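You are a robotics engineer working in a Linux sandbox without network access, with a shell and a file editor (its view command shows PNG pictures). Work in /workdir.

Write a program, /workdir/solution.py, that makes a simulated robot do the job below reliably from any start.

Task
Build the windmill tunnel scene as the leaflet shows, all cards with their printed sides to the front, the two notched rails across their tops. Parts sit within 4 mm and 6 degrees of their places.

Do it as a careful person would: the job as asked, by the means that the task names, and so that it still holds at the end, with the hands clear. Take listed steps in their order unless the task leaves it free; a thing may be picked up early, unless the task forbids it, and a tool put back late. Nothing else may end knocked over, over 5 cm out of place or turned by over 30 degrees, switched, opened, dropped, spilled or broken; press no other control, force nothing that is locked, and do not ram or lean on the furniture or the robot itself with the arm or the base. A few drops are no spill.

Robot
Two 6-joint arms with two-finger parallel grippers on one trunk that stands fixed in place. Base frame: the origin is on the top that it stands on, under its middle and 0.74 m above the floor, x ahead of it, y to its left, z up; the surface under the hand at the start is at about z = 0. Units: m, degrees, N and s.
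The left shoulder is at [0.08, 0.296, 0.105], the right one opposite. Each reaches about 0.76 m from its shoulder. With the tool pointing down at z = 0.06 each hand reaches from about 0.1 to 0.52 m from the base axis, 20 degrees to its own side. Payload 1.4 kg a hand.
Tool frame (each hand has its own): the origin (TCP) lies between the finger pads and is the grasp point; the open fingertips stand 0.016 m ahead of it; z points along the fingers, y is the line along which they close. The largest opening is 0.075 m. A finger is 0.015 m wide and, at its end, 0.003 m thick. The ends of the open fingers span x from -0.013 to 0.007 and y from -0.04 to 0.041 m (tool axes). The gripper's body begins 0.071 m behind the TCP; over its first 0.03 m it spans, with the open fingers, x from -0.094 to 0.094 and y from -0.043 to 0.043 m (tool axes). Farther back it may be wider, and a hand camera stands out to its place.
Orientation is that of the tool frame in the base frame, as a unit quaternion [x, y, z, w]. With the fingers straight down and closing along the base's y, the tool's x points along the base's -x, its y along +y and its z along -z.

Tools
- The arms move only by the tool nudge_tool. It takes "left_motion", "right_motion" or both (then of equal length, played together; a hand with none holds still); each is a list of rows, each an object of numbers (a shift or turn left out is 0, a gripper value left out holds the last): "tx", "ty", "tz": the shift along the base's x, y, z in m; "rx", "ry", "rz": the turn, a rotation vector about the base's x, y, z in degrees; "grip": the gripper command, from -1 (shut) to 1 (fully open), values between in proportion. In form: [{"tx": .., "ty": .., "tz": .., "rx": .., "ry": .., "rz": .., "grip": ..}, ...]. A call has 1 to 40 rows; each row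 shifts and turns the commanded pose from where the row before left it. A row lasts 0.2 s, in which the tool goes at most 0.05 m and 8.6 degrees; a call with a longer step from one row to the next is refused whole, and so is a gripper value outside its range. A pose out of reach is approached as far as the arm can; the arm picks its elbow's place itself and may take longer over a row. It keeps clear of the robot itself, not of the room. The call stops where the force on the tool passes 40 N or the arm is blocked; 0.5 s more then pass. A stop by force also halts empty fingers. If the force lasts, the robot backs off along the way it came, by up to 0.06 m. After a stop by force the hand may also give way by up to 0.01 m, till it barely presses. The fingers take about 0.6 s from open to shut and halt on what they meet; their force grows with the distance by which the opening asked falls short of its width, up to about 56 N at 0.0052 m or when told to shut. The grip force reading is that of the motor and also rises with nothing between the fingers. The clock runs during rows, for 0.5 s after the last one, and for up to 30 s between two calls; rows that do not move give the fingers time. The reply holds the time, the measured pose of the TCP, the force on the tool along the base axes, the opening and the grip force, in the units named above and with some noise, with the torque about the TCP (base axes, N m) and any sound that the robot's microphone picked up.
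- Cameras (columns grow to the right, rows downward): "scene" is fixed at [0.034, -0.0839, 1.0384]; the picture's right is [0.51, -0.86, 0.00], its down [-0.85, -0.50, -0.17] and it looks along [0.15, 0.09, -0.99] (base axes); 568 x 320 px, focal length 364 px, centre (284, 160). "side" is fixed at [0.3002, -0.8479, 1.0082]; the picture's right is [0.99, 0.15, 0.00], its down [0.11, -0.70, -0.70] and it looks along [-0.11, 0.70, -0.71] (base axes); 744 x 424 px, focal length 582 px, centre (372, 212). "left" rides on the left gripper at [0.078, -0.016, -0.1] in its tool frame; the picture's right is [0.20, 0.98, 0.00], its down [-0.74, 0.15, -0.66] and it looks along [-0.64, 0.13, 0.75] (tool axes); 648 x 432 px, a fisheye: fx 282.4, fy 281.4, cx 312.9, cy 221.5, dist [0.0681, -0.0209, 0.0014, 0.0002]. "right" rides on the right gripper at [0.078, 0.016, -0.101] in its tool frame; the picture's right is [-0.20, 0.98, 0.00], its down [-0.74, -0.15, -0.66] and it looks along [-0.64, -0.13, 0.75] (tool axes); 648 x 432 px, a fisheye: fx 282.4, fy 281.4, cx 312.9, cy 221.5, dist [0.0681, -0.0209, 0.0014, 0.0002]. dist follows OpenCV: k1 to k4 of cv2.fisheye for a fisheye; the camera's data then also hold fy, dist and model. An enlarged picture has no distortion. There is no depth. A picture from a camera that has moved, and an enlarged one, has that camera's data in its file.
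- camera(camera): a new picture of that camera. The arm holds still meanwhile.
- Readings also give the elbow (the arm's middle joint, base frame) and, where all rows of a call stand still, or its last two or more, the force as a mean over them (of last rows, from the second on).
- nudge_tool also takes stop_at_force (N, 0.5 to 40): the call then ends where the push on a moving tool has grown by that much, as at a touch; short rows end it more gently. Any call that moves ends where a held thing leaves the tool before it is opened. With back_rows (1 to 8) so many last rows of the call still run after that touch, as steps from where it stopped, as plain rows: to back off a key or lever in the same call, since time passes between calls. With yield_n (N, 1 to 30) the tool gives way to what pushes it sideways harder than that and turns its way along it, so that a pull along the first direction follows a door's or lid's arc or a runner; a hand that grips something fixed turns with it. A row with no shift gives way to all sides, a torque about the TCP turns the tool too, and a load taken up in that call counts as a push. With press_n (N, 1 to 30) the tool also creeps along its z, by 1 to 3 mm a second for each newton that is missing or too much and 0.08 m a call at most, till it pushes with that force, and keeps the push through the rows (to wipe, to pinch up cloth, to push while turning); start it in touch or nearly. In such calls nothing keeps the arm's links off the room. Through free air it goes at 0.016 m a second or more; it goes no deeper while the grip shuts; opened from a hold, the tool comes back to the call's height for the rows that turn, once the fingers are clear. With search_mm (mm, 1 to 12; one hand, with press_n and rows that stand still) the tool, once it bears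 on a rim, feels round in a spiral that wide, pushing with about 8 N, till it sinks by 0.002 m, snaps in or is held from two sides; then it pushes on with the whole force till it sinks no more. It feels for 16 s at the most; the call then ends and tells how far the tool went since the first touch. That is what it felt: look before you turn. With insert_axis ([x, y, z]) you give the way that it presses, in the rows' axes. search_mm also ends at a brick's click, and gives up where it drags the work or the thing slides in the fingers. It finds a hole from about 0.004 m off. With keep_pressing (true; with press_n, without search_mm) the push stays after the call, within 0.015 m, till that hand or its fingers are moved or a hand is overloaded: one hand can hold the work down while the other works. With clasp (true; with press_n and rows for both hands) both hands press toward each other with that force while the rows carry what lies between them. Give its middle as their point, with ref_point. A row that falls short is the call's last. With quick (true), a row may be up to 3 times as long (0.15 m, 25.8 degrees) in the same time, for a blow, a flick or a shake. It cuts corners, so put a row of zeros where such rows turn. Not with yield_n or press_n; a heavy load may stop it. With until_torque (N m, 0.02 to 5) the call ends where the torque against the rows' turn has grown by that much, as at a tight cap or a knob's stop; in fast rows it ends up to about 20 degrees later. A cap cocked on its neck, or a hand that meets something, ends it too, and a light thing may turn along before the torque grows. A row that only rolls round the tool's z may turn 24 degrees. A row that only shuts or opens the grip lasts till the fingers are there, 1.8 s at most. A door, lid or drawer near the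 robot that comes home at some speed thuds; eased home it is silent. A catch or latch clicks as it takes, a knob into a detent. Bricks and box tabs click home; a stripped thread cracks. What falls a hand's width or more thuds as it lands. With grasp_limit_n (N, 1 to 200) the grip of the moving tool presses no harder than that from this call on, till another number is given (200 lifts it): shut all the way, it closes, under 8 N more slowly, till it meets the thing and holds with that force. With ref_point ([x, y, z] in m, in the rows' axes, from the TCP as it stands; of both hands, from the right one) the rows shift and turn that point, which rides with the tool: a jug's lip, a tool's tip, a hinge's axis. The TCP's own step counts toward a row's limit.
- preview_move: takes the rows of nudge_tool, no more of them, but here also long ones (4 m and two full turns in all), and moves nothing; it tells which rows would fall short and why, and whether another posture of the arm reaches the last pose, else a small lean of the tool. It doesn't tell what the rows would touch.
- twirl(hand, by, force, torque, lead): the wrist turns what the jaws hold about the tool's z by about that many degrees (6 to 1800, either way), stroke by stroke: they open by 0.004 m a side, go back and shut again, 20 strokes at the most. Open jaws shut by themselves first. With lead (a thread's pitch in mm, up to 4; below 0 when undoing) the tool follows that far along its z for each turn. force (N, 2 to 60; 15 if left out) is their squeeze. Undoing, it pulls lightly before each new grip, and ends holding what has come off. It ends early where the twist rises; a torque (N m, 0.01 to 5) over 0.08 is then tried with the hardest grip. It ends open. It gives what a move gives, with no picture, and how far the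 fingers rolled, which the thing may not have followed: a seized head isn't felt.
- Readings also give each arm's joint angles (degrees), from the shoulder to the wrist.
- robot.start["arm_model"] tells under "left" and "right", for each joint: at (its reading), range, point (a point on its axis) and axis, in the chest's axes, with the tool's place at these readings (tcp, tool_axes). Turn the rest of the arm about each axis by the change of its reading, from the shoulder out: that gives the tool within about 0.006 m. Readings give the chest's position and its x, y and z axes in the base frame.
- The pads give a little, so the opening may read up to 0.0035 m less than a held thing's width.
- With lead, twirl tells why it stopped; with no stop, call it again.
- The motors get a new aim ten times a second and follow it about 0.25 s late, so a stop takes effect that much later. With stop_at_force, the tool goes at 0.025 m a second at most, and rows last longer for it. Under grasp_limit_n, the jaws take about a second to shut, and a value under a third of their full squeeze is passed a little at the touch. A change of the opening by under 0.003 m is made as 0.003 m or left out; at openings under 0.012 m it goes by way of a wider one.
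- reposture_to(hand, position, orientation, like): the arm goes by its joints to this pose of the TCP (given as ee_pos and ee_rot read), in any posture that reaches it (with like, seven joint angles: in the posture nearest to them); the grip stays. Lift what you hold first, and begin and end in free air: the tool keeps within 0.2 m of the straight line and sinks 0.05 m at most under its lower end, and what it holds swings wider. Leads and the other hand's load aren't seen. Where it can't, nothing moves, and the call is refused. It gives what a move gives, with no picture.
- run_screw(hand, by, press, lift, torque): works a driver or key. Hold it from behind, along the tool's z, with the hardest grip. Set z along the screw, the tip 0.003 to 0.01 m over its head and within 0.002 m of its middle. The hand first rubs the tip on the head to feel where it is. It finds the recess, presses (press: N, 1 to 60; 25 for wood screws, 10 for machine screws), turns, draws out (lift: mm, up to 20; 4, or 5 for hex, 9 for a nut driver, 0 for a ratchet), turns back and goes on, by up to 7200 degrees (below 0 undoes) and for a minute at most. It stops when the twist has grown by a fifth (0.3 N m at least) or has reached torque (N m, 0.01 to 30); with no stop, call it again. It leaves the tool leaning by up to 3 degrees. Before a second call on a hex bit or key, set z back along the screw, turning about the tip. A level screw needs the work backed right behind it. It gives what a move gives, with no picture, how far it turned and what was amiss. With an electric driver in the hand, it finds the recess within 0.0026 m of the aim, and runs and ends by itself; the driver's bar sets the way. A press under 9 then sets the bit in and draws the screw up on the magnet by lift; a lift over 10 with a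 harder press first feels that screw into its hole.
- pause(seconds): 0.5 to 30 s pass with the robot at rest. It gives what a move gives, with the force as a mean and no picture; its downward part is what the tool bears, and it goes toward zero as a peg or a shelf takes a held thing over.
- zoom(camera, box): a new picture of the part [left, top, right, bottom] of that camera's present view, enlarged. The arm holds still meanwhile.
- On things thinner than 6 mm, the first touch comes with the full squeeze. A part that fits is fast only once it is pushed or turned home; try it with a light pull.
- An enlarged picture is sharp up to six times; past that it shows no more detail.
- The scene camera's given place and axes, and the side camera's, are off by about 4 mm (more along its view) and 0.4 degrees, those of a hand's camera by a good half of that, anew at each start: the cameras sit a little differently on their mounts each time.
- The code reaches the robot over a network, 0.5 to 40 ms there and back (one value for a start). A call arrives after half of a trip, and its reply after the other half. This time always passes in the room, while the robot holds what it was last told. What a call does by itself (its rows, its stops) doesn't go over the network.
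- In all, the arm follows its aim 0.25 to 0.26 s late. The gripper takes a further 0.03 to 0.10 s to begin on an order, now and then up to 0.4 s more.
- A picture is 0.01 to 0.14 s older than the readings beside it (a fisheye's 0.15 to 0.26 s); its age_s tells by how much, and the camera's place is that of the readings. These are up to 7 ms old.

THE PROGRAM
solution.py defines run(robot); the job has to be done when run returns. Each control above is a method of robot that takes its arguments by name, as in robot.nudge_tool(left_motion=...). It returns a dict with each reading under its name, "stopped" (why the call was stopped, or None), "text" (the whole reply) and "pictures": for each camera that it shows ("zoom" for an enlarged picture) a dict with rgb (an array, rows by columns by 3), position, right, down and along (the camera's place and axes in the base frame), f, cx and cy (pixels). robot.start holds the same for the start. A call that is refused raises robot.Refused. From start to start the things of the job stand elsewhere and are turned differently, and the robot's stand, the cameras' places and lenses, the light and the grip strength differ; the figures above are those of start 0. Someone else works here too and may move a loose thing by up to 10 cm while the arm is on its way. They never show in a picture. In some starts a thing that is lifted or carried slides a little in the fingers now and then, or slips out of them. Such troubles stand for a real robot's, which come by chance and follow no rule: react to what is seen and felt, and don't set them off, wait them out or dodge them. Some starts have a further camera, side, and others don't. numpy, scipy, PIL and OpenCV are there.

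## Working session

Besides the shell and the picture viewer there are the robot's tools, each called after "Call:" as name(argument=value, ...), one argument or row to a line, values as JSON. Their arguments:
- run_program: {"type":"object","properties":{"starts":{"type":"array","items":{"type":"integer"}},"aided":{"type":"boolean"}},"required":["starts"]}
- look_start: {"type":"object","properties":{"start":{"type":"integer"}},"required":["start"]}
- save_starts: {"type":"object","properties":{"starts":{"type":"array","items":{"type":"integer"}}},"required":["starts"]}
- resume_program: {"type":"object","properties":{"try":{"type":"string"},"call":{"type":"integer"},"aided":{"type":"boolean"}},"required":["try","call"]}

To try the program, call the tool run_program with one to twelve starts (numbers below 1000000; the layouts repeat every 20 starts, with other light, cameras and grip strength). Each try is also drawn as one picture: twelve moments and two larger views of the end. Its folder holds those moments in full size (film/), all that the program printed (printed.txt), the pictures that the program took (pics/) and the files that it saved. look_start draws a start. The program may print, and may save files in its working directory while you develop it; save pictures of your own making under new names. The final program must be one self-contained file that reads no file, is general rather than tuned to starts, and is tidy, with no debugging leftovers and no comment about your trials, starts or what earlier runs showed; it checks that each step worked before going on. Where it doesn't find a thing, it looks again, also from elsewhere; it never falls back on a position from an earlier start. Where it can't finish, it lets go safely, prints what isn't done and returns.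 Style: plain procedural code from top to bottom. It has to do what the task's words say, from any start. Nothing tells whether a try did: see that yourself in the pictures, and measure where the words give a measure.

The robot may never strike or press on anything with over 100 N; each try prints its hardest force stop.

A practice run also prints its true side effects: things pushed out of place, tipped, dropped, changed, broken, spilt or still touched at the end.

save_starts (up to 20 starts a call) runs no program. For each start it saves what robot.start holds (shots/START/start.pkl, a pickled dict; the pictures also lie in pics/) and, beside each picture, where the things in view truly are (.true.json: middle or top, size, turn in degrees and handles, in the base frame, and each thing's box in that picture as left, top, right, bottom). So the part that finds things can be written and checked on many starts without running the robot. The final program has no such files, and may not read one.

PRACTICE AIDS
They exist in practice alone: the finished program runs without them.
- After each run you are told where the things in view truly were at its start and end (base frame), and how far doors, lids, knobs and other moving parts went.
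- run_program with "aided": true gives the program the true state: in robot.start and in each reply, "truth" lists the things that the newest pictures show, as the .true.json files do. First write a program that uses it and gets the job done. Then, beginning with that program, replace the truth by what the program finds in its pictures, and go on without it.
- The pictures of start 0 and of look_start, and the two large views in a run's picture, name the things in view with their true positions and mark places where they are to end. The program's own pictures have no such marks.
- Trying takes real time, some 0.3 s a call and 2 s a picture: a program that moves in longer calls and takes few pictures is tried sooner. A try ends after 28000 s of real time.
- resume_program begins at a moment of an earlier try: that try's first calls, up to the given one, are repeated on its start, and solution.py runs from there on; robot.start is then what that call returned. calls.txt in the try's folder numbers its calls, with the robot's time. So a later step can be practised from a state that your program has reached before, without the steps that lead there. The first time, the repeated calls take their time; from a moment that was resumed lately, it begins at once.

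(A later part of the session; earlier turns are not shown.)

```bash
cd /workdir && cat src/i_do.py src/j_run.py
```

```text
# ---------------------------------------------------------------- taking and setting a part

# What to add to the aim, across and along the slot, when a part has not gone in.
RETRIES = np.array([(0, 0), (0, 0), (0, 1.6), (0, -1.6), (1.2, 0), (-1.2, 0), (0, 3), (0, -3)]) * MM


def hover(cell, arm, T, pivot, opening=None):
    """Travels to pose T, or as near to it as the joints and a safe gap to all things allow."""
    spots = [leaning(arm, T @ shift(y=side * MM), pivot) for side in (0, 6, -6, 12, -12)]
    spots = [q for q in spots if q is not None]
    if not spots:
        raise Trouble("out of the %s arm's reach" % arm["side"])
    gaps = clearance(cell, arm, spots, opening or arm["opening"], load_of(arm))
    travel(cell, arm, spots[np.minimum(gaps, 11 * MM).round(3).argmax()], opening)


def reachable(arm, T, pivot):
    """Pose T, leaned about a point of the tool as far as the joints need."""
    q = leaning(arm, T, moved(T, pivot), 0.7 * DEG)
    if q is None:
        raise Trouble("out of the %s arm's reach" % arm["side"])
    return tool_at(arm, q)


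def close_on(cell, arm, item):
    """Shuts the fingers, and opens them again unless they stand as far apart as the part is thick."""
    set_grip(cell, arm, 0)
    note("took", item["name"], "opening %.1f" % (arm["opening"] / MM))
    if -4 * MM < arm["opening"] - thickness_of(item) < 1.5 * MM and arm["opening"] > 0.5 * MM:
        return True
    set_grip(cell, arm, OPENING[item["kind"]])
    return False


def take(cell, arm, item, grasp):
    kind, holder = item["kind"], cell["things"][item["on"] or item["name"]]
    if kind == "rail" and go_watch(cell, arm, item, 0.2, 0.27):     # from right above, a rail hardly stands out
        look_at(cell, arm, item, holder)
    low, high = best_way(cell, arm, item, seat_of(cell, item), grasp)
    overlap = item["shape"]["high"][2] - moved(grasp, TIP * Z)[2]
    above = shift(z=overlap + (16 if kind in ("card", "title") else 34) * MM)
    goal = pose_of(cell, seat_of(cell, item)) @ low @ grasp
    for _ in range(3):
        hover(cell, arm, above @ goal, moved(above @ goal, TIP * Z), OPENING[kind])
        look_at(cell, arm, item, holder)
        note("  found", item["name"], "%.2f" % item["match"], (pose_of(cell, seat_of(cell, item)) @ low @ grasp - goal)[:3, 3] / MM)
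        if item["match"] < 0.35:
            if kind in ("light", "rail") and item["on"]:
                mark_lost(cell, item)
            raise Missing("the %s isn't where it was" % item["name"])
        goal = pose_of(cell, seat_of(cell, item)) @ low @ grasp
        if miss_at(tool_of(arm), above @ goal, FINGERTIPS) < 25 * MM:
            break
    astride = shift(*(moved(item["T"] @ grasp, TIP * Z) - moved(goal, TIP * Z))) @ goal
    for rise, tolerance, weights, step in ((overlap + 4 * MM, 1.2, (0.5, 1, 0.3), 8), (0, 1, (0.7, 1, 0.7), 5)):
        aim = reachable(arm, shift(z=rise) @ astride, TIP * Z)
        if steer(cell, arm, aim, FINGERTIPS, tolerance * MM, weights, step * MM) > 3.5 * MM:
            withdraw(cell, arm, item)
            raise Trouble("the fingers don't get round the %s" % item["name"])
    steer(cell, arm, goal, FINGERTIPS, 1 * MM, (0.6, 1, 0.6))
    if not close_on(cell, arm, item):
        withdraw(cell, arm, item)
        raise Trouble("the fingers have missed the %s" % item["name"])
    in_hand = slid_to(inv(grasp), inv(tool_of(arm)) @ item["T"])
    out = pose_of(cell, seat_of(cell, item)) @ high @ inv(in_hand)
    arm.update(held=item, in_hand=in_hand, as_taken=in_hand)
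    item["on"] = None
    steer(cell, arm, out, moved(in_hand, foot_of(item)), 2 * MM, step=4 * MM, rounds=2)


def line_up(cell, arm, seat, offset, watcher):
    """Brings the held part, by sight, right over its seat. Gives its lowest and highest pose on the way in."""
    item, holder, watched = arm["held"], cell["things"].get(seat[0]), False
    for look in range(5):
        view = look_at(cell, arm, item, holder)
        fit_held(cell, arm, view, bool(watcher) and (watched or look == 0))
        if look == 0:
            if watcher:
                watched = watch_held(cell, arm, holder)
                fit_held(cell, arm, view, watched)
            low, high = best_way(cell, arm, item, seat, inv(arm["in_hand"]))
        goal = pose_of(cell, seat) @ offset @ high
        off = moved(inv(goal) @ item["T"], foot_of(item)) - foot_of(item)
        note("  look", (off / MM).round(1).tolist())
        if look and abs(off[:, :2]).max() < 1.6 * MM and np.ptp(off[:, 2]) < 2.5 * MM:
            break
        steer(cell, arm, goal @ inv(arm["in_hand"]), moved(arm["in_hand"], foot_of(item)), 0.8 * MM, (0.6, 1, 0.3))
    return low, high


def seen_in_seat(cell, watcher, item, seat, *spreads):
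    """The part's pose in its seat's frame, as a free arm's camera sees it; None where it isn't plain."""
    middle = shift(z=item["shape"]["high"][2] / 2)
    plays = [(middle if i else np.eye(4), spread) for i, spread in enumerate(spreads)]
    T = watch(cell, watcher, item, cell["things"][seat[0]], plays)
    if T is not None:
        note("  over", ((moved(inv(pose_of(cell, seat)) @ T, foot_of(item)) - foot_of(item)) / MM).round(1).tolist(), rotvec(inv(pose_of(cell, seat)) @ T) / DEG)
        return inv(pose_of(cell, seat)) @ T


def lower_into(cell, arm, seat, watcher):
    """Lines the held part up and lowers it into its seat; lifts it and tries again where it doesn't go in."""
    item = arm["held"]
    tool_for = lambda T: pose_of(cell, seat) @ T @ inv(arm["in_hand"])
    for across, along in RETRIES:
        offset = shift(across, along) if item["kind"] != "rail" else shift(along, across)
        low, high = line_up(cell, arm, seat, offset, watcher)
        beyond = tool_for(shift(z=-2 * MM) @ low)
        left = press_down(cell, arm, tool_for(offset @ high), beyond, arm["in_hand"][:3, 3]) - 2 * MM
        note("  left %.1f" % (left / MM))
        if watcher and item["kind"] == "title":                     # it may have been pushed up between the pads
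            if (seen := seen_in_seat(cell, watcher, item, seat, (0.7, 1.2, 3, 2, 1, 0.5))) is not None:
                left = max(left, moved(seen, foot_of(item))[:, 2].max() - low[2, 3] - 0.5 * MM)
        if left < (6 * MM if item["kind"] == "light" else max(0.4 * (high[2, 3] - low[2, 3] - 4 * MM), 1.5 * MM)):
            return
        steer(cell, arm, tool_for(shift(z=4 * MM) @ high), moved(arm["in_hand"], foot_of(item)), 2 * MM, rounds=3)
    raise Trouble("the %s doesn't go into its place" % item["name"])


def draw_upright(cell, arm, watcher, rail, seat):
    """The cards may all lean one way in their slots. The rail, still in the fingers, draws them upright."""
    for _ in range(4):
        seen = seen_in_seat(cell, watcher, rail, seat, (3, 1, 1, 0.4, 0.4, 0.4))
        if seen is None or abs(seen[0, 3]) < 1 * MM:
            break
        note("  UPRIGHT", seen[0, 3] / MM)
        goal = shift(*-seen[0, 3] * pose_of(cell, seat)[:3, 0]) @ tool_of(arm)
        steer(cell, arm, goal, FINGERTIPS, 0.8 * MM, (1, 0.5, 0.5), 2 * MM, 4)


def withdraw(cell, arm, item):
    """Draws the open fingers up off the part."""
    rise = max(corners_of(item)[:, 2].max() - moved(tool_of(arm), TIP * Z)[2], 0) + 8 * MM
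    steer(cell, arm, reachable(arm, shift(z=rise) @ tool_of(arm), TIP * Z), FINGERTIPS, 3 * MM, step=5 * MM, rounds=2)


# How far a part may be from its seat when it hasn't gone home: in mm and degrees, like PLAY.
AMISS = dict(card=(0.7, 2, 5, 2.5, 2.5, 0.5), title=(1, 4, 5, 9, 4, 0.5),
             rail=(3, 3, 6, 7, 3, 1), light=(4, 4, 4, 6, 6, 0))


def check_seat(cell, item, watcher=None):
    """Makes sure that a part stands all the way down in its place on the base, looking from elsewhere if need be."""
    kind, seat, item["home"] = item["kind"], ("base", item["place"]), False
    allowance = np.array([2.5 if kind == "rail" else 4, 4, 3.5]) * MM
    elsewhere = [(arm, distance) for distance in (0.28, 0.22) for arm in nearest_arms(cell, item)]
    for arm, distance in [(watcher, None)] * bool(watcher) + elsewhere:
        if distance:
            park(cell)
        if distance is None or go_watch(cell, arm, item, distance, distance + 0.06):
            if (seen := seen_in_seat(cell, arm, item, seat, PLAY[kind], AMISS[kind])) is not None:
                item["home"] = (abs(moved(seen, foot_of(item)) - foot_of(item)) < allowance).all()
                if not item["home"]:
                    item.update(T=pose_of(cell, seat) @ seen, rest=seat[1] @ seen)
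                    raise Trouble("the %s isn't all the way home" % item["name"])
                return
    raise Missing("the %s isn't to be seen in its place" % item["name"])


def set_down(cell, arm, seat):
    """Sets the held part into the seat. Gives the other arm if that has it in view."""
    item, watcher = arm["held"], other_arm(cell, arm)
    T = shift(z=11 * MM) @ pose_of(cell, seat) @ best_way(cell, arm, item, seat, inv(arm["in_hand"]))[1]
    hover(cell, arm, T @ inv(arm["in_hand"]), T[:3, 3])
    if not seat[0] or item["kind"] == "light" or not go_watch(cell, watcher, item):
        watcher = None
    lower_into(cell, arm, seat, watcher)
    arm["held"] = None
    item.update(T=pose_of(cell, seat), on=seat[0], rest=seat[1], perch=0.0, failures=[])
    if item["kind"] == "rail" and seat[0]:
        with suppress(Trouble):
            draw_upright(cell, arm, watcher or arm, item, seat)
    set_grip(cell, arm, OPENING[item["kind"]])
    withdraw(cell, arm, item)
    look_at(cell, arm, item, cell["things"][seat[0] or item["name"]])
    note("  set", item["name"], "match %.2f" % item["match"], (inv(pose_of(cell, seat)) @ item["T"])[:3, 3] / MM, rotvec(inv(pose_of(cell, seat)) @ item["T"]) / DEG)
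    return watcher


def follow_fall(cell, item):
    """A part that slips out right over a seat falls into it. Any other has to be looked for."""
    for seat in places_of(cell, item["name"]) + stations(cell, item):
        if seat[0] and miss_at(level(pose_of(cell, seat)), level(item["T"]), foot_of(item)) < 6 * MM:
            item.update(T=pose_of(cell, seat), on=seat[0], rest=seat[1])
            return
    mark_lost(cell, item)


def mark_lost(cell, item):
    """The part has fallen somewhere, and may have knocked a rail over."""
    item.update(T=level(item["T"]), on=None, missed=1)
    for other in cell["things"].values():
        other["upset"] |= other is item or other["kind"] in RAILS


# ---------------------------------------------------------------- standing a fallen rail up
# One hand picks it up by its width and holds it out, and the other takes it over by its top.

STAND_OFF = shift(z=-45 * MM)           # from a grasp to where the fingers are clear of the rail


def second_grasp(cell, taker, rail):
    """How the free hand can best take the rail that the other holds out, by the half that is free."""
    T, (grasps, cost) = rail["T"] @ ON_SIDE, grasps_of("rail")
    held_at = moved(inv(other_arm(cell, taker)["in_hand"]), TIP * Z)[0]
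    grasps = shift(-np.sign(held_at) * 22 * MM) @ grasps
    merit = merits(cell, taker, forms_of(rail)[0], (None, T), grasps)[0] - cost
    for i in np.argsort(-merit)[:12]:
        note("  over", merit[i], grasps[i][:3, 2], moved(grasps[i], TIP * Z) / MM, grasps[i][:3, 0], joints_for(taker, T @ grasps[i]) / DEG)
        if np.isfinite(merit[i]) and allowed(cell, taker, joints_for(taker, T @ grasps[i])):
            return grasps[i]
    raise Trouble("no grasp to take the %s over" % rail["name"])


def hand_over(cell, giver, seat):
    taker, rail = other_arm(cell, giver), giver["held"]
    travel(cell, giver, joints_for(giver, pose_of(cell, seat) @ inv(giver["in_hand"])))
    grasp, standing = second_grasp(cell, taker, rail), forms_of(rail)[0]
    travel(cell, taker, joints_for(taker, rail["T"] @ ON_SIDE @ grasp @ STAND_OFF), OPENING["rail"])
    rail["doubt"] = 5 * MM
    look_at(cell, taker, rail, rail)
    note("  seen", (inv(tool_of(giver) @ giver["in_hand"]) @ rail["T"])[:3, 3] / MM, rotvec(inv(tool_of(giver) @ giver["in_hand"]) @ rail["T"]) / DEG)
    giver["in_hand"], goal = inv(tool_of(giver)) @ rail["T"], rail["T"] @ ON_SIDE @ grasp
    there = all(steer(cell, taker, goal @ shift(z=-back), FINGERTIPS, 1.2 * MM) < 3.5 * MM for back in (14 * MM, 0))
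    if not (there and close_on(cell, taker, standing)):
        steer(cell, taker, goal @ STAND_OFF, FINGERTIPS, 3 * MM, step=8 * MM, rounds=2)
        raise Trouble("the fingers don't get round the %s" % rail["name"])
    in_hand = slid_to(inv(grasp), inv(tool_of(taker)) @ rail["T"] @ ON_SIDE)
    rail.update(kind="rail", shape=standing["shape"], failures=[])
    taker.update(held=rail, in_hand=in_hand, as_taken=in_hand)
    giver["held"] = None
    set_grip(cell, giver, OPENING["fallen"])
    steer(cell, giver, tool_of(giver) @ STAND_OFF, FINGERTIPS, 3 * MM, step=8 * MM, rounds=2)


# ---------------------------------------------------------------- the job

STEPS = ["light"] + ORDER + ["rail 1", "rail 2", "title"]           # in the leaflet's order


def bring(cell, name):
    """Takes the part to its place, by way of stations where it has to, and checks it there."""
    item = cell["things"][name]
    for _ in range(5):
        park(cell)
        if item["kind"] in ("card", "title") and not item["on"] and not holding(cell, item):
            raise Missing("the %s card has fallen" % name)
        arm, grasp, seat, last = next_move(cell, item, places_of(cell, name))
        try:
            if not arm["held"]:
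                take(cell, arm, item, grasp)
            if last and item["kind"] == "fallen":
                hand_over(cell, arm, seat)
                continue
            watcher = set_down(cell, arm, seat)
        except Trouble as trouble:
            if not isinstance(trouble, Missing):
                item["failures"].append((arm["side"], grasp, bool(arm["held"])))
            raise
        if last:
            if watcher:
                with suppress(Blocked):
                    travel(cell, arm, PARKED)
            item["place"] = seat[1]
            return check_seat(cell, item, watcher or arm)
    raise Trouble("no route for the %s" % name)


def persist(cell, step, *arguments):
    """Repeats a step till it has worked. After each setback it looks at the whole table anew."""
    for attempt in range(7):
        try:
            if attempt and step is not survey:
                survey(cell)
            return step(cell, *arguments)
        except (Trouble, cell["robot"].Refused) as trouble:
            print("Setback:", trouble)
            note("SETBACK", trouble)
    raise Trouble("too many setbacks")


def steps_left(cell):
    return [name for name in STEPS if not cell["things"].get(name, {}).get("home")]


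def build(cell):
    """Does the steps in their order. A rail that a later step has shifted is set anew."""
    for _ in range(len(STEPS) + 4):
        for name in steps_left(cell)[:1]:
            persist(cell, bring, name)
            for rail in [cell["things"][other] for other in ("rail 1", "rail 2") if other != name]:
                if rail["home"]:
                    with suppress(Trouble):
                        check_seat(cell, rail)
                    note("  RECHECK", rail["name"], rail["home"])


def raise_arms(cell):
    """Nothing is known of the table yet, so the hands go straight up before they swing out."""
    for arm in cell["arms"].values():
        T = tool_of(arm)
        up = [leaning(arm, shift(z=s) @ T, moved(T, TIP * Z) + s * Z) for s in (0.02, 0.04, 0.06)]
        play(cell, arm, [q for q in up if q is not None] + [np.r_[arm["read"][0], RAISED[1:]], PARKED])


def let_go(cell):
    """Puts down what a hand still holds, in a free slot or on a free spot of the table."""
    for arm in cell["arms"].values():
        if item := arm["held"]:
            item["failures"] = []
            set_down(cell, arm, next_move(cell, item, stations(cell, item))[2])


def run(robot):
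    cell = make_cell(robot)
    try:
        raise_arms(cell)
        persist(cell, survey)
        persist(cell, calibrate)
        cell["things"].update(loose_parts())
        persist(cell, survey)
        persist(cell, name_cards)
        build(cell)
    except (Trouble, robot.Refused) as trouble:
        print("Stopped:", trouble)
        note("TROUBLE", trouble)
    for step in (let_go, park):
        with suppress(Trouble):
            persist(cell, step)
    surveyed(cell)
    print("Not in place: " + ", ".join(steps_left(cell)) if steps_left(cell) else "The scene is built.")
```

```bash
cd /workdir && python3 dev/final.py && cp solution.py dev/solution_037.py && rm -rf dev/src_037 && cp -r src dev/src_037 && cat src/g_look.py src/g_survey.py
```

```text
undefined: set()
never used: {'run', '_'}
keys never read: {'mast'}
1985 lines; longer than 120: 0 longest 120


# ---------------------------------------------------------------- looking with a hand camera

def corners_of(item):
    return moved(item["T"], box_corners(item["shape"]["low"], item["shape"]["high"]))


def foot_of(item):
    """The two ends of the part's underside, in its own frame."""
    along = np.argmax(item["shape"]["high"][:2])
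    return np.outer([-1, 1], np.eye(3)[along] * item["shape"]["high"][along])


def riders_of(cell, holder):
    return [t for t in cell["things"].values() if t["on"] == holder["name"]]


def group_of(cell, holder):
    return [holder] + riders_of(cell, holder)


def holding(cell, item):
    return next((arm for arm in cell["arms"].values() if arm["held"] is item), None)


def nearest_arms(cell, item):
    return sorted(cell["arms"].values(), key=lambda arm: np.linalg.norm(item["T"][:3, 3] - arm["point"][0]))


def screens(cell, arm, but):
    """The solids that may hide something from the arm's camera."""
    names, pieces = [t["name"] for t in but], body_of(arm)[:-4] + body_of(other_arm(cell, arm))
    return ([solid(T, corners, 1.5 * MM) for T, corners in pieces]
            + [solid_of(t, 1 * MM) for t in cell["things"].values() if t["name"] not in names])


# How a part can move in its seat: shifts in mm and turns in degrees, along and about its own axes.
PLAY = dict(card=(0.2, 0.6, 0.1, 0.05, 0.8, 0.1), title=(0.3, 1, 0.1, 0.05, 2.5, 0.3),
            rail=(1.5, 1, 1, 0.4, 0.4, 0.4), light=(1.5, 1.5, 1, 0.4, 0.4, 0), racked=(0.4, 1, 0.1, 0.05, 2, 0.2))


def play_of(item, index):
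    pivot, spread = item.get("play") or (np.eye(4), PLAY[item["kind"] if item["on"] == "base" else "racked"])
    return freedom(item["T"] @ pivot, np.array(spread[:3]) * MM, np.array(spread[3:]) * DEG, [index])


def is_propped(item):
    """Whether it is a dropped rail that rests on something else, or on the other hand, and so is not level."""
    return item["upset"] and is_aslant(item["T"])


def upright(group):
    """A thing, and the things after it that stand in it, as they would stand if all were level and well seated."""
    if is_propped(group[0]):
        return group
    D = level(group[0]["T"], group[0]["perch"]) @ inv(group[0]["T"])
    return [dict(t, T=D @ (group[0]["T"] @ t["rest"] if t["on"] and "play" not in t else t["T"])) for t in group]


def fit_upright(view, group, solids, starts=5):
    """Fits the group to the view: first as a whole, then each part by the play that it has in its seat."""
    items, doubt = upright(group), group[0]["doubt"]
    spin = 0.0 if group[0]["kind"] == "light" else doubt / 0.12
    pivot, tilt = items[0]["T"], (0.5 * DEG, 0.5 * DEG)
    if is_propped(group[0]):                                        # it pivots on its lower end
        pivot, tilt = pivot @ shift(-np.sign(pivot[2, 0]) * RAIL_L / 2), (spin, 2 * spin)
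    freedoms = [play_of(t, i) for i, t in enumerate(items) if i] + [
        freedom(pivot, (doubt, doubt, 2 * MM), (*tilt, spin), range(len(items)))]
    found = fit(view, items, freedoms, solids, starts)
    if len(items) > 1 and starts > 1:
        z = found["z"].reshape(-1, 6)
        for i in range(1, len(items)):
            others = [solid_of(dict(t, T=T)) for j, (t, T) in enumerate(zip(items, found["poses"])) if j != i]
            alone = dict(items[i], T=found["moves"][-1] @ items[i]["T"])
            tries = 6 if "play" in alone else 3
            z[i - 1] = fit(view, [alone], [play_of(alone, 0)], solids + others, tries, z[i - 1])["z"]
        found = fit(view, items, freedoms, solids, 0, z.ravel())
    return dict(found, quality=found["match"] @ found["seen"] / (found["seen"].sum() + 2))


def match_group(cell, arm, view, group):
    """The group's fit in a hand camera's view; None if it is poor, or if it is better a few slots farther on."""
    solids = screens(cell, arm, group)
    found = fit_upright(view, group, solids)
    debug_fit(view, found, group[0]["name"], found["quality"])
    note("  quality %.2f" % found["quality"], group[0]["name"])
    slots = group[0]["shape"].get("card slots")
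    if 0.5 < found["quality"] < 0.72 and slots is not None:
        for n in (-3, -2, -1, 1, 2, 3):
            beside = dict(group[0], T=found["poses"][0] @ shift(n * (slots[1] - slots[0])))
            rival = fit_upright(view, [beside] + [t for t in group if t["on"]], solids, 1)
            if rival["quality"] > found["quality"] + 0.05:
                note("  ALIAS", n)
                return None
    if group[0]["kind"] == "base" and any(a["held"] and a["held"]["kind"] == "rail" for a in cell["arms"].values()):
        # A rail has to meet the cards' tops, so the base counts as standing right under them.
        found["poses"][0] @= shift(np.mean([moved(inv(found["poses"][0]) @ T, CARD_H * Z)[0] - t["rest"][0, 3]
                                            for t, T in zip(group, found["poses"]) if t["kind"] == "card"]))
    return found if found["quality"] > 0.5 else None


def adopt(group, found, doubt):
    for item, T, match in zip(group, found["poses"], found["match"]):
        item.update(T=T, match=match, doubt=doubt)


def look_at(cell, arm, item, holder):
    """Takes a picture of the part and its holder, and renews the poses of the holder and of all that stands in it."""
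    view = hand_picture(cell, arm, np.vstack([corners_of(t) for t in (item, holder) if t]))
    if holder:
        group = group_of(cell, holder)
        found = match_group(cell, arm, view, group)
        holder["missed"] = 0 if found else holder["missed"] + 1
        if not found:
            raise Missing("the %s isn't where it was" % holder["name"])
        adopt(group, found, 2.5 * MM)
    return view


def slid_to(old, new):
    """A held part's new pose in the hand, changed from the old one only by what it can slide between the pads."""
    pads = shift(z=TIP / 2)
    D = inv(pads) @ new @ inv(old) @ pads
    return pads @ screw(np.r_[D[:3, 3] * (1, 0, 1), rotvec(D) * (0, 1, 0)]) @ inv(pads) @ old


def fit_held(cell, arm, view, watched):
    """Measures how the held part sits in the fingers, with the hand's own camera.

    This camera sees a card almost edge on, so the card counts as having slid only where that is plain."""
    item, tool = arm["held"], tool_of(arm)
    solids = screens(cell, arm, [item])

    def fitted(slide, starts):
        free = freedom(tool @ shift(z=TIP / 2), (slide, 0.8 * MM, slide), (0.3 * DEG, slide / 0.13, 0.3 * DEG), [0])
        return fit(view, [dict(item, T=tool @ arm["as_taken"])], [free], solids, starts)

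    found = fitted((1.5 if item["kind"] == "light" else 0.3) * MM, 3)
    if found["match"][0] < 0.7 and (near := fitted(1.2 * MM, 4))["match"][0] > found["match"][0] + 0.1:
        found = near
    if not watched and found["match"][0] < 0.65 and (slid := fitted(5 * MM, 8))["match"][0] > found["match"][0] + 0.15:
        note("  slid %.2f -> %.2f" % (found["match"][0], slid["match"][0]))
        found, arm["as_taken"] = slid, inv(tool) @ slid["poses"][0]
    debug_fit(view, found, "held " + item["name"], found["match"][0])
    if found["match"][0] > 0.45:
        item["T"], arm["in_hand"] = found["poses"][0], inv(tool) @ found["poses"][0]


def postures_facing(cell, arm, target, near, far, tilt):
    """Safe postures in which the arm's camera has the target in the clear part of its view."""
    rng, n = np.random.default_rng(0), 6000
    T = (turn(Z, rng.uniform(0, 2 * np.pi, n)) @ turn(Y, np.pi + rng.uniform(-1, 0.8, n) * tilt)
         @ turn(X, rng.uniform(-0.75, 0.75, n) * tilt))
    ahead = arm["eye"][:3, 3] + rng.uniform(near, far, (n, 1)) * unit(np.array([-0.33, 0, 1]))
    T[:, :3, 3] = target - np.einsum("nij,nj->ni", T[:, :3, :3], ahead)
    q = joints_for(arm, T)
    q = q[slack(arm, q, 41 * DEG) > 4 * DEG][:400]
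    return q[clearance(cell, arm, q, arm["opening"]) > 0.035] if len(q) else q


def go_watch(cell, watcher, item, near=0.24, far=0.42):
    """Takes a free arm to where its camera sees as much as it can of the part's face. Gives whether it went."""
    points = moved(item["T"], lattice(item["shape"]["low"], item["shape"]["high"], 0.035))
    q = postures_facing(cell, watcher, points.mean(axis=0), near, far, 65 * DEG)
    if not len(q):
        return False
    eyes, solids = (tool_at(watcher, q) @ watcher["eye"])[:, :3, 3], screens(cell, watcher, [item])[7:]
    facing = abs(unit(eyes - points.mean(axis=0)) @ item["T"][:3, np.argmin(item["shape"]["high"])])
    seen = np.array([1 - hidden(eye, points, solids).mean() for eye in eyes])
    score = seen * (0.3 + np.minimum(facing, 0.75)) - 0.04 * np.linalg.norm(q - RAISED, axis=1)
    for i in np.argsort(-score)[:12]:
        note("  watch seen %.2f facing %.2f" % (seen[i], facing[i]), q[i] / DEG)
        with suppress(Blocked):
            travel(cell, watcher, q[i], gaps=WIDE)
            return True
    return False


def watch(cell, watcher, item, holder, plays):
    """The part's pose as the free arm's camera sees it beside the holder, or None where it isn't plain.

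    The plays, from narrow to wide, are how far the part may be from where it is believed to be."""
    view = hand_picture(cell, watcher, np.vstack([corners_of(holder), corners_of(item)]))
    group = [dict(holder, doubt=4 * MM)] + [t for t in riders_of(cell, holder) if t is not item]
    T, needed = None, 0.6 if item["kind"] in ("title", "rail") else 0.48
    for play in plays:
        found = match_group(cell, watcher, view, group + [dict(item, play=play)])
        if found and found["match"][-1] > needed and found["seen"][-1] > 6:
            T, needed = holder["T"] @ inv(found["poses"][0]) @ found["poses"][-1], found["match"][-1] + 0.1
        if needed > 0.8:
            break
    return T


def watch_held(cell, arm, holder):
    """Renews the held part's place between the pads from what the other arm's camera sees. Gives whether it could."""
    item, pads = arm["held"], inv(arm["in_hand"]) @ shift(z=TIP / 2)
    T = watch(cell, other_arm(cell, arm), item, holder,
              [(pads, (slide, 0.5, slide, 0.25, 0.7 * slide, 0.25)) for slide in (1.5, 7)])
    if T is not None:
        note("  watched", ((moved(inv(item["T"]) @ T, foot_of(item)) - foot_of(item)) / MM).round(1).tolist())
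        trust = np.clip(miss_at(T, item["T"], foot_of(item)) / (3 * MM), 1 if item["kind"] == "rail" else 0.5, 1)
        arm["in_hand"] = arm["as_taken"] = slid_to(arm["in_hand"], inv(tool_of(arm)) @ between(item["T"], T, trust))
        item["T"] = tool_of(arm) @ arm["in_hand"]
    return T is not None


# ---------------------------------------------------------------- surveying the table

TABLE = np.array([[0.02, -0.30], [0.58, 0.46]])         # the stretch of table in which the kit is looked for
RIM = 140                                               # pixels that a plan has round this stretch


def plan_view(view, height):
    """The picture as it would look from straight above if all lay at this height: 1 mm a pixel, x to the right."""
    columns, rows = np.int32(np.round(np.ptp(TABLE, axis=0) / MM)) + 2 * RIM
    line = np.c_[TABLE[0, 0] + (np.arange(columns) - RIM) * MM, np.tile((TABLE[0, 1] - RIM * MM, height), (columns, 1))]
    uv = np.array([np.float32(project(view, line + row * MM * Y)) for row in range(rows)])
    return dict(tone=sample(view["tone"], uv), maps={})


def tint_marks(plan, item):
    """Points on the thing's top, and a picture, 0 to 1, of where the plan looks like that top."""
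    shape = item["shape"]
    if item["kind"] != "rail":
        return shape["probes"], likeness(plan, shape["colour"]) if shape["colour"] else None
    # A rail has nearly the table's colour, but shows as a narrow strip that is a little lighter and redder.
    strip = cv2.morphologyEx(plan["tone"][..., 0] + 2 * plan["tone"][..., 1], cv2.MORPH_TOPHAT, np.ones((17, 17)))
    ridge = np.linspace((-0.063, 0, RAIL_H), (0.063, 0, RAIL_H), 64)
    return ridge, np.minimum(strip / 0.12, 1) * likeness(plan, "wood")


def scan(view, group, count, possible):
    """The most promising distinct, possible poses for a group on the table, judged by its upper edges and colours."""
    marks, height = [], None
    for item in upright([dict(group[0], T=np.eye(4))] + group[1:]):
        rows, top = item["shape"]["pieces"], item["shape"]["high"][2]
        if height != (height := round(item["T"][2, 3] + top, 2)):
            plan = plan_view(view, height)
            edges = np.float32(edge_maps(plan, 4)[:, ::2, ::2])
        rows = rows[(rows[:, 2] > top - 1.5 * MM) & (abs(rows[:, 5]) < 0.1 * MM)]
        marks += [(p, edges, d) for p, d in zip(moved(item["T"], rows[:, :3]), rows[:, 3:6] @ item["T"][:3, :3].T)]
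        if item["kind"] == "rail":                                  # edges that run on past its ends count against it
            beyond, against = RAIL_L / 2 + np.linspace(8, 40, 5) * MM, -edges
            marks += [((x, y, top), against, X) for x in np.r_[-beyond, beyond] for y in (-RAIL_T / 2, RAIL_T / 2)]
        points, tint = tint_marks(plan, item)
        if len(points):
            tint = cv2.blur(tint, (3, 3))[None, ::2, ::2] * 0.5
            marks += [(p, tint, X) for p in moved(item["T"], points)]
    rim, peaks = RIM // 2, []
    rows, columns = np.array(edges.shape[1:]) - 2 * rim
    for yaw in np.arange(0, dict(light=1, rail=180).get(group[0]["kind"], 360), 3) * DEG:
        score, R = np.zeros((rows, columns), np.float32), turn(Z, yaw)[:2, :3]
        for point, maps, direction in marks:
            (i, j), (dx, dy) = rim + np.int32(np.round(R @ point / (2 * MM))), R @ direction
            score += maps[round(np.arctan2(dx, -dy) * 8 / np.pi) % len(maps), j:j + rows, i:i + columns]
        j, i = np.nonzero(score == cv2.dilate(score, np.ones((7, 7))))
        peaks += [(score[j[k], i[k]], on_table(*TABLE[0] + 2 * MM * np.array([i[k], j[k]]), yaw))
                  for k in np.argsort(-score[j, i])[:3 * count]]
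    poses, ends = [], foot_of(group[0])
    for _, T in sorted(peaks, key=lambda peak: -peak[0]):
        if len(poses) < count and all(miss_at(T, other, ends) > 12 * MM for other in poses) and possible(T):
            poses.append(T)
    return poses


def is_free(cell, item, others):
    """Whether the thing could stand there: borne up, and clear of the others, of the room and of the arms' feet."""
    if item["perch"] and all(box_distance(*box_of(t), item["T"][:3, 3]) > 11 * MM for t in others):
        return False
    middle = (item["shape"]["low"] + item["shape"]["high"]) / 2
    inner = moved(item["T"], middle + (lattice(item["shape"]["low"], item["shape"]["high"], 0.01) - middle) * 0.6)
    boxes = [box_of(t) for t in others] + list(cell["room"].values())
    boxes += [(shift(*arm["point"][0]), np.array([-0.03, -0.04, -0.1]), np.array([0.03, 0.04, 0]))
              for arm in cell["arms"].values()]
    return all(box_distance(*box, inner).min() > 0 for box in boxes)


def is_known(item):
    return bool(item["T"][2, 3] > -0.1)


def forms_of(item):
    """How a thing may be found: after a fall also on a rack, the base or the cards, and a rail also on its side."""
    shapes = dict(rail=rail_shape(), fallen=fallen_shape()) if item["kind"] in RAILS else {item["kind"]: item["shape"]}
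    forms = [dict(item, kind=kind, shape=shape, perch=perch)
             for kind, shape in shapes.items() for perch in (0.0, RACK_TOP, BASE_TOP, BASE_FLOOR + CARD_H)]
    return forms if item["upset"] else forms[:1]


def lies_of(item, spot):
    """The poses that a thing may have at this spot: after a fall, either end of a rail may rest on something."""
    T, ends = level(spot, item["perch"]), (-1, 1) if item["upset"] and item["kind"] in RAILS else ()
    return [T] + [T @ turn(Y, end * 12 * DEG, end * RAIL_L / 2 * X) for end in ends]


def is_rail_at(cell, rail, form, spot):
    """Whether a hand camera, facing its broad side, plainly sees the rail in this form at about this spot."""
    rail.update(form, T=level(spot, form["perch"]), doubt=5 * MM, missed=2)
    for arm in nearest_arms(cell, rail):
        if not arm["held"] and go_watch(cell, arm, rail, 0.2, 0.3):
            lies = [dict(rail, T=T) for T in lies_of(rail, spot)]
            view = hand_picture(cell, arm, np.vstack([corners_of(lie) for lie in lies]))
            fits = [match_group(cell, arm, view, [lie]) for lie in lies]
            if plain := [found for found in fits if found and found["quality"] > 0.62 and found["seen"][0] > 40]:
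                adopt([rail], max(plain, key=lambda found: found["quality"]), 2.5 * MM)
                rail["missed"] = 0
            park(cell)
            break
    return not rail["missed"]


def fit_near(view, group, T, solids, starts):
    there = [dict(group[0], T=T, doubt=2.5 * MM)] + group[1:]
    return fit_upright(cropped(view, np.vstack([corners_of(t) for t in upright(there)])), there, solids, starts)


def sightings(cell, view, group, others, solids):
    """The group's fits at its last known spot and at the most promising ones in the view."""
    holder, count = group[0], 16 if group[0]["kind"] in RAILS else 8
    possible = lambda T: is_free(cell, dict(holder, T=T), others)
    spots = scan(view, group, count, lambda spot: any(possible(T) for T in lies_of(holder, spot)))
    spots = [holder["T"]] * is_known(holder) + spots
    fits = (fit_near(view, group, T, solids, 1) for spot in spots for T in lies_of(holder, spot))
    return [dict(f, form=holder) for f in fits if f["seen"].sum() > 15 and possible(f["poses"][0])]


def locate(cell, view, group, others, arms):
    """Looks for a group anywhere in the view, in which the other things and the arms' solids may hide some of it.

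    Renews the group's poses, and gives whether it was found."""
    holder, solids = group[0], arms + [solid_of(t, 1 * MM) for t in others]
    fits = [f for form in forms_of(holder) for f in sightings(cell, view, [form] + group[1:], others, solids)]
    note("  locate", holder["name"], [(f["form"]["kind"], f["form"]["perch"], "%.2f/%d" % (f["quality"], f["seen"].sum()), (f["poses"][0][:2, 3] / MM).round().tolist()) for f in sorted(fits, key=lambda f: (0.4 - f["quality"]) * f["seen"].sum())[:5]])
    if not fits:
        return False
    if holder["kind"] in RAILS:                                     # from above, many a straight edge looks like one
        fits = sorted((f for f in fits if f["quality"] > 0.56), key=lambda f: (0.4 - f["quality"]) * f["seen"].sum())
        return any(is_rail_at(cell, holder, f["form"], f["poses"][0]) for f in fits[:6 if holder["upset"] else 3])
    unmoved = lambda f: miss_at(f["poses"][0], holder["T"], foot_of(holder)) < 10 * MM
    best = max(fits, key=lambda f: f["quality"] + 0.05 * unmoved(f))
    found = fit_near(view, [best["form"]] + group[1:], best["poses"][0], solids, 5)
    debug_fit(view, found, holder["name"], found["quality"])
    if found["quality"] > 0.58:
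        adopt(group, found, 5 * MM)
        holder["perch"] = best["form"]["perch"]
    return found["quality"] > 0.58


def find_leaflet(cell, view, things, solids):
    """The leaflet, greyer than the table, leans behind the kit. The arms keep in front of a wall on its foot."""
    x, y = np.meshgrid(np.arange(0.3, 0.6, 2 * MM), np.arange(-0.1, 0.3, 2 * MM), indexing="ij")
    points = np.stack([x, y, 0 * x], axis=-1)
    tone = sample(view["tone"], project(view, points))
    bare = shown(view, points.reshape(-1, 3), solids + [solid_of(t, 8 * MM) for t in things]).reshape(x.shape)
    paper = bare & (tone - np.median(tone[:50][bare[:50]], axis=0) < (0.15, -0.01, -0.08)).all(axis=-1)
    rows, far = x[paper.sum(axis=1) * 2 * MM > 0.1, 0], max(corners_of(t)[:, 0].max() for t in things)
    foot = max(far, rows[0] if len(rows) else far + 0.02)
    note("  leaflet", foot, far)
    cell["room"]["leaflet"] = (shift(foot) @ turn(Y, 30 * DEG), np.array([0, -1, 0]), np.array([0.2, 1, 0.35]))


def search(cell, group, others):
    """Looks for a group with the hand cameras, at one stretch of the table after the other."""
    spots = [(0.2, 0.28, 0), (0.4, 0.28, 0), (0.33, 0.1, 0), (0.18, 0.08, 0), (0.18, -0.12, 0), (0.38, -0.12, 0)]
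    for spot in sorted(np.array(spots), key=lambda spot: np.linalg.norm(spot - group[0]["T"][:3, 3])):
        options = [(arm, q) for arm in cell["arms"].values() if not arm["held"]
                   for q in postures_facing(cell, arm, spot, 0.3, 0.4, 40 * DEG)]
        for arm, q in sorted(options, key=lambda option: abs(option[1] - RAISED).max())[:1]:
            with suppress(Blocked):
                travel(cell, arm, q, 0, WIDE)
                view = hand_picture(cell, arm, spot + box_corners((-0.17, -0.17, 0), (0.17, 0.17, 0)))
                park(cell)
                if locate(cell, view, group, others, []):
                    return
    group[0]["missed"] += 1
    raise Missing("the %s can't be found" % group[0]["name"])


def survey(cell):
    """Finds all that stands on the table: with the scene camera or, where that fails or has misled, from close by."""
    park(cell)
    view = scene_picture(cell, box_corners((*TABLE[0], 0), (*TABLE[1], 0.1)))
    arms = [solid(T, corners) for arm in cell["arms"].values() for T, corners in body_of(arm)]
    groups = [group_of(cell, t) for t in cell["things"].values()
              if not t["on"] and not holding(cell, t) and t["kind"] not in ("card", "title")]
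    sure = [is_known(group[0]) and not group[0]["missed"] for group in groups]
    for i, group in enumerate(groups):
        others = [t for j, other in enumerate(groups) if j != i and sure[j] for t in other]
        if sure[i] and group[0]["kind"] not in RAILS:
            locate(cell, view, group, others, arms)
        elif not sure[i] and (group[0]["missed"] % 3 == 2 or not locate(cell, view, group, others, arms)):
            search(cell, group, others)
        sure[i] = True
    find_leaflet(cell, view, sum(groups, []), arms)
    surveyed(cell)


def view_rack(cell, group):
    """Looks at a full rack from one side. Gives the pose under its middle card, the view, and what may hide it."""
    card = group[-2]
    for arm in nearest_arms(cell, card):
        if go_watch(cell, arm, card):
            middle = level(card["T"])
            ground = moved(middle, box_corners((-0.09, -0.075, 0), (0.09, 0.075, 0)))
            view = hand_picture(cell, arm, np.vstack([corners_of(t) for t in group[-3:]] + [ground]))
            solids = screens(cell, arm, group)
            park(cell)
            return middle, view, solids
    raise Blocked("no view of the %s" % group[0]["name"])


def read_cards(group, view):
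    """Notes the colours of a rack's cards, and turns all that stands in it round if its print faces the other way."""
    side, printed = np.sign(moved(inv(group[-2]["T"]), view["T"][:3, 3])[0]), 0.0
    for card in group[-3:]:
        lines = [project(view, moved(card["T"], np.linspace(p - 0.034 * Y, p + 0.034 * Y, 30)))[None]
                 for p in (CARD_H * Z, side * CARD_T / 2 * X + (CARD_H - 8 * MM) * Z)]
        edge, face = [[np.median(sample(likeness(view, colour), uv)) for colour in ORDER] for uv in lines]
        card["tints"] = np.add(edge, face)
        note("  tints", (np.array(edge) * 10).round(), (np.array(face) * 10).round())
        printed += max(face[:-1]) - 0.6 * max(edge[:-1])            # cream is too like the plain backs to tell
    flip = turn(Z, np.pi * (side * printed > 0))
    for item in group[1:]:
        item.update(T=item["T"] @ flip, rest=item["rest"] @ flip)


def name_cards(cell):
    """Tells from close by which rack is the long one with the title card, and by their colours which card is which."""
    things = cell["things"]
    groups = [group_of(cell, things[name]) for name in ("rack 2", "rack 1")]
    sights = [view_rack(cell, group) for group in groups]

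    def fitted(group, middle, view, solids, yaws):
        poses = [middle @ turn(Z, yaw) @ shift(-group[-2]["rest"][0, 3]) for yaw in yaws]
        fits = (fit_upright(view, [dict(group[0], T=T)] + group[1:], solids) for T in poses)
        return dict(max(fits, key=evidence), view=view)

    evidence = lambda found: (found["match"] - 0.45) @ found["seen"]
    options = [[fitted(groups[0], *a, (0, np.pi)), fitted(groups[1], *b, (0,))] for a, b in (sights, sights[::-1])]
    note("  racks", [["%.0f %.2f" % (evidence(f), f["quality"]) for f in o] for o in options])
    for group, found in zip(groups, max(options, key=lambda option: sum(map(evidence, option)))):
        debug_fit(found["view"], found, group[0]["name"], found["quality"])
        adopt(group, found, 2.5 * MM)
        group[0]["missed"] = 0 if found["quality"] > 0.65 else group[0]["missed"] + 1
        read_cards(group, found["view"])
    if any(group[0]["missed"] for group in groups):
        raise Missing("a rack isn't where it was")
    cards = groups[0][-3:] + groups[1][-3:]
    colours = linear_sum_assignment([card["tints"] for card in cards], maximize=True)[1]
    if any(card["tints"][i] < 0.5 for card, i in zip(cards, colours) if ORDER[i] != "cream"):
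        raise Trouble("the cards' colours aren't plain")
    for card, i in zip(cards, colours):
        card.update(name=ORDER[i], shape=card_shape(ORDER[i]))
    cell["things"] = {t["name"]: t for t in things.values()}
```

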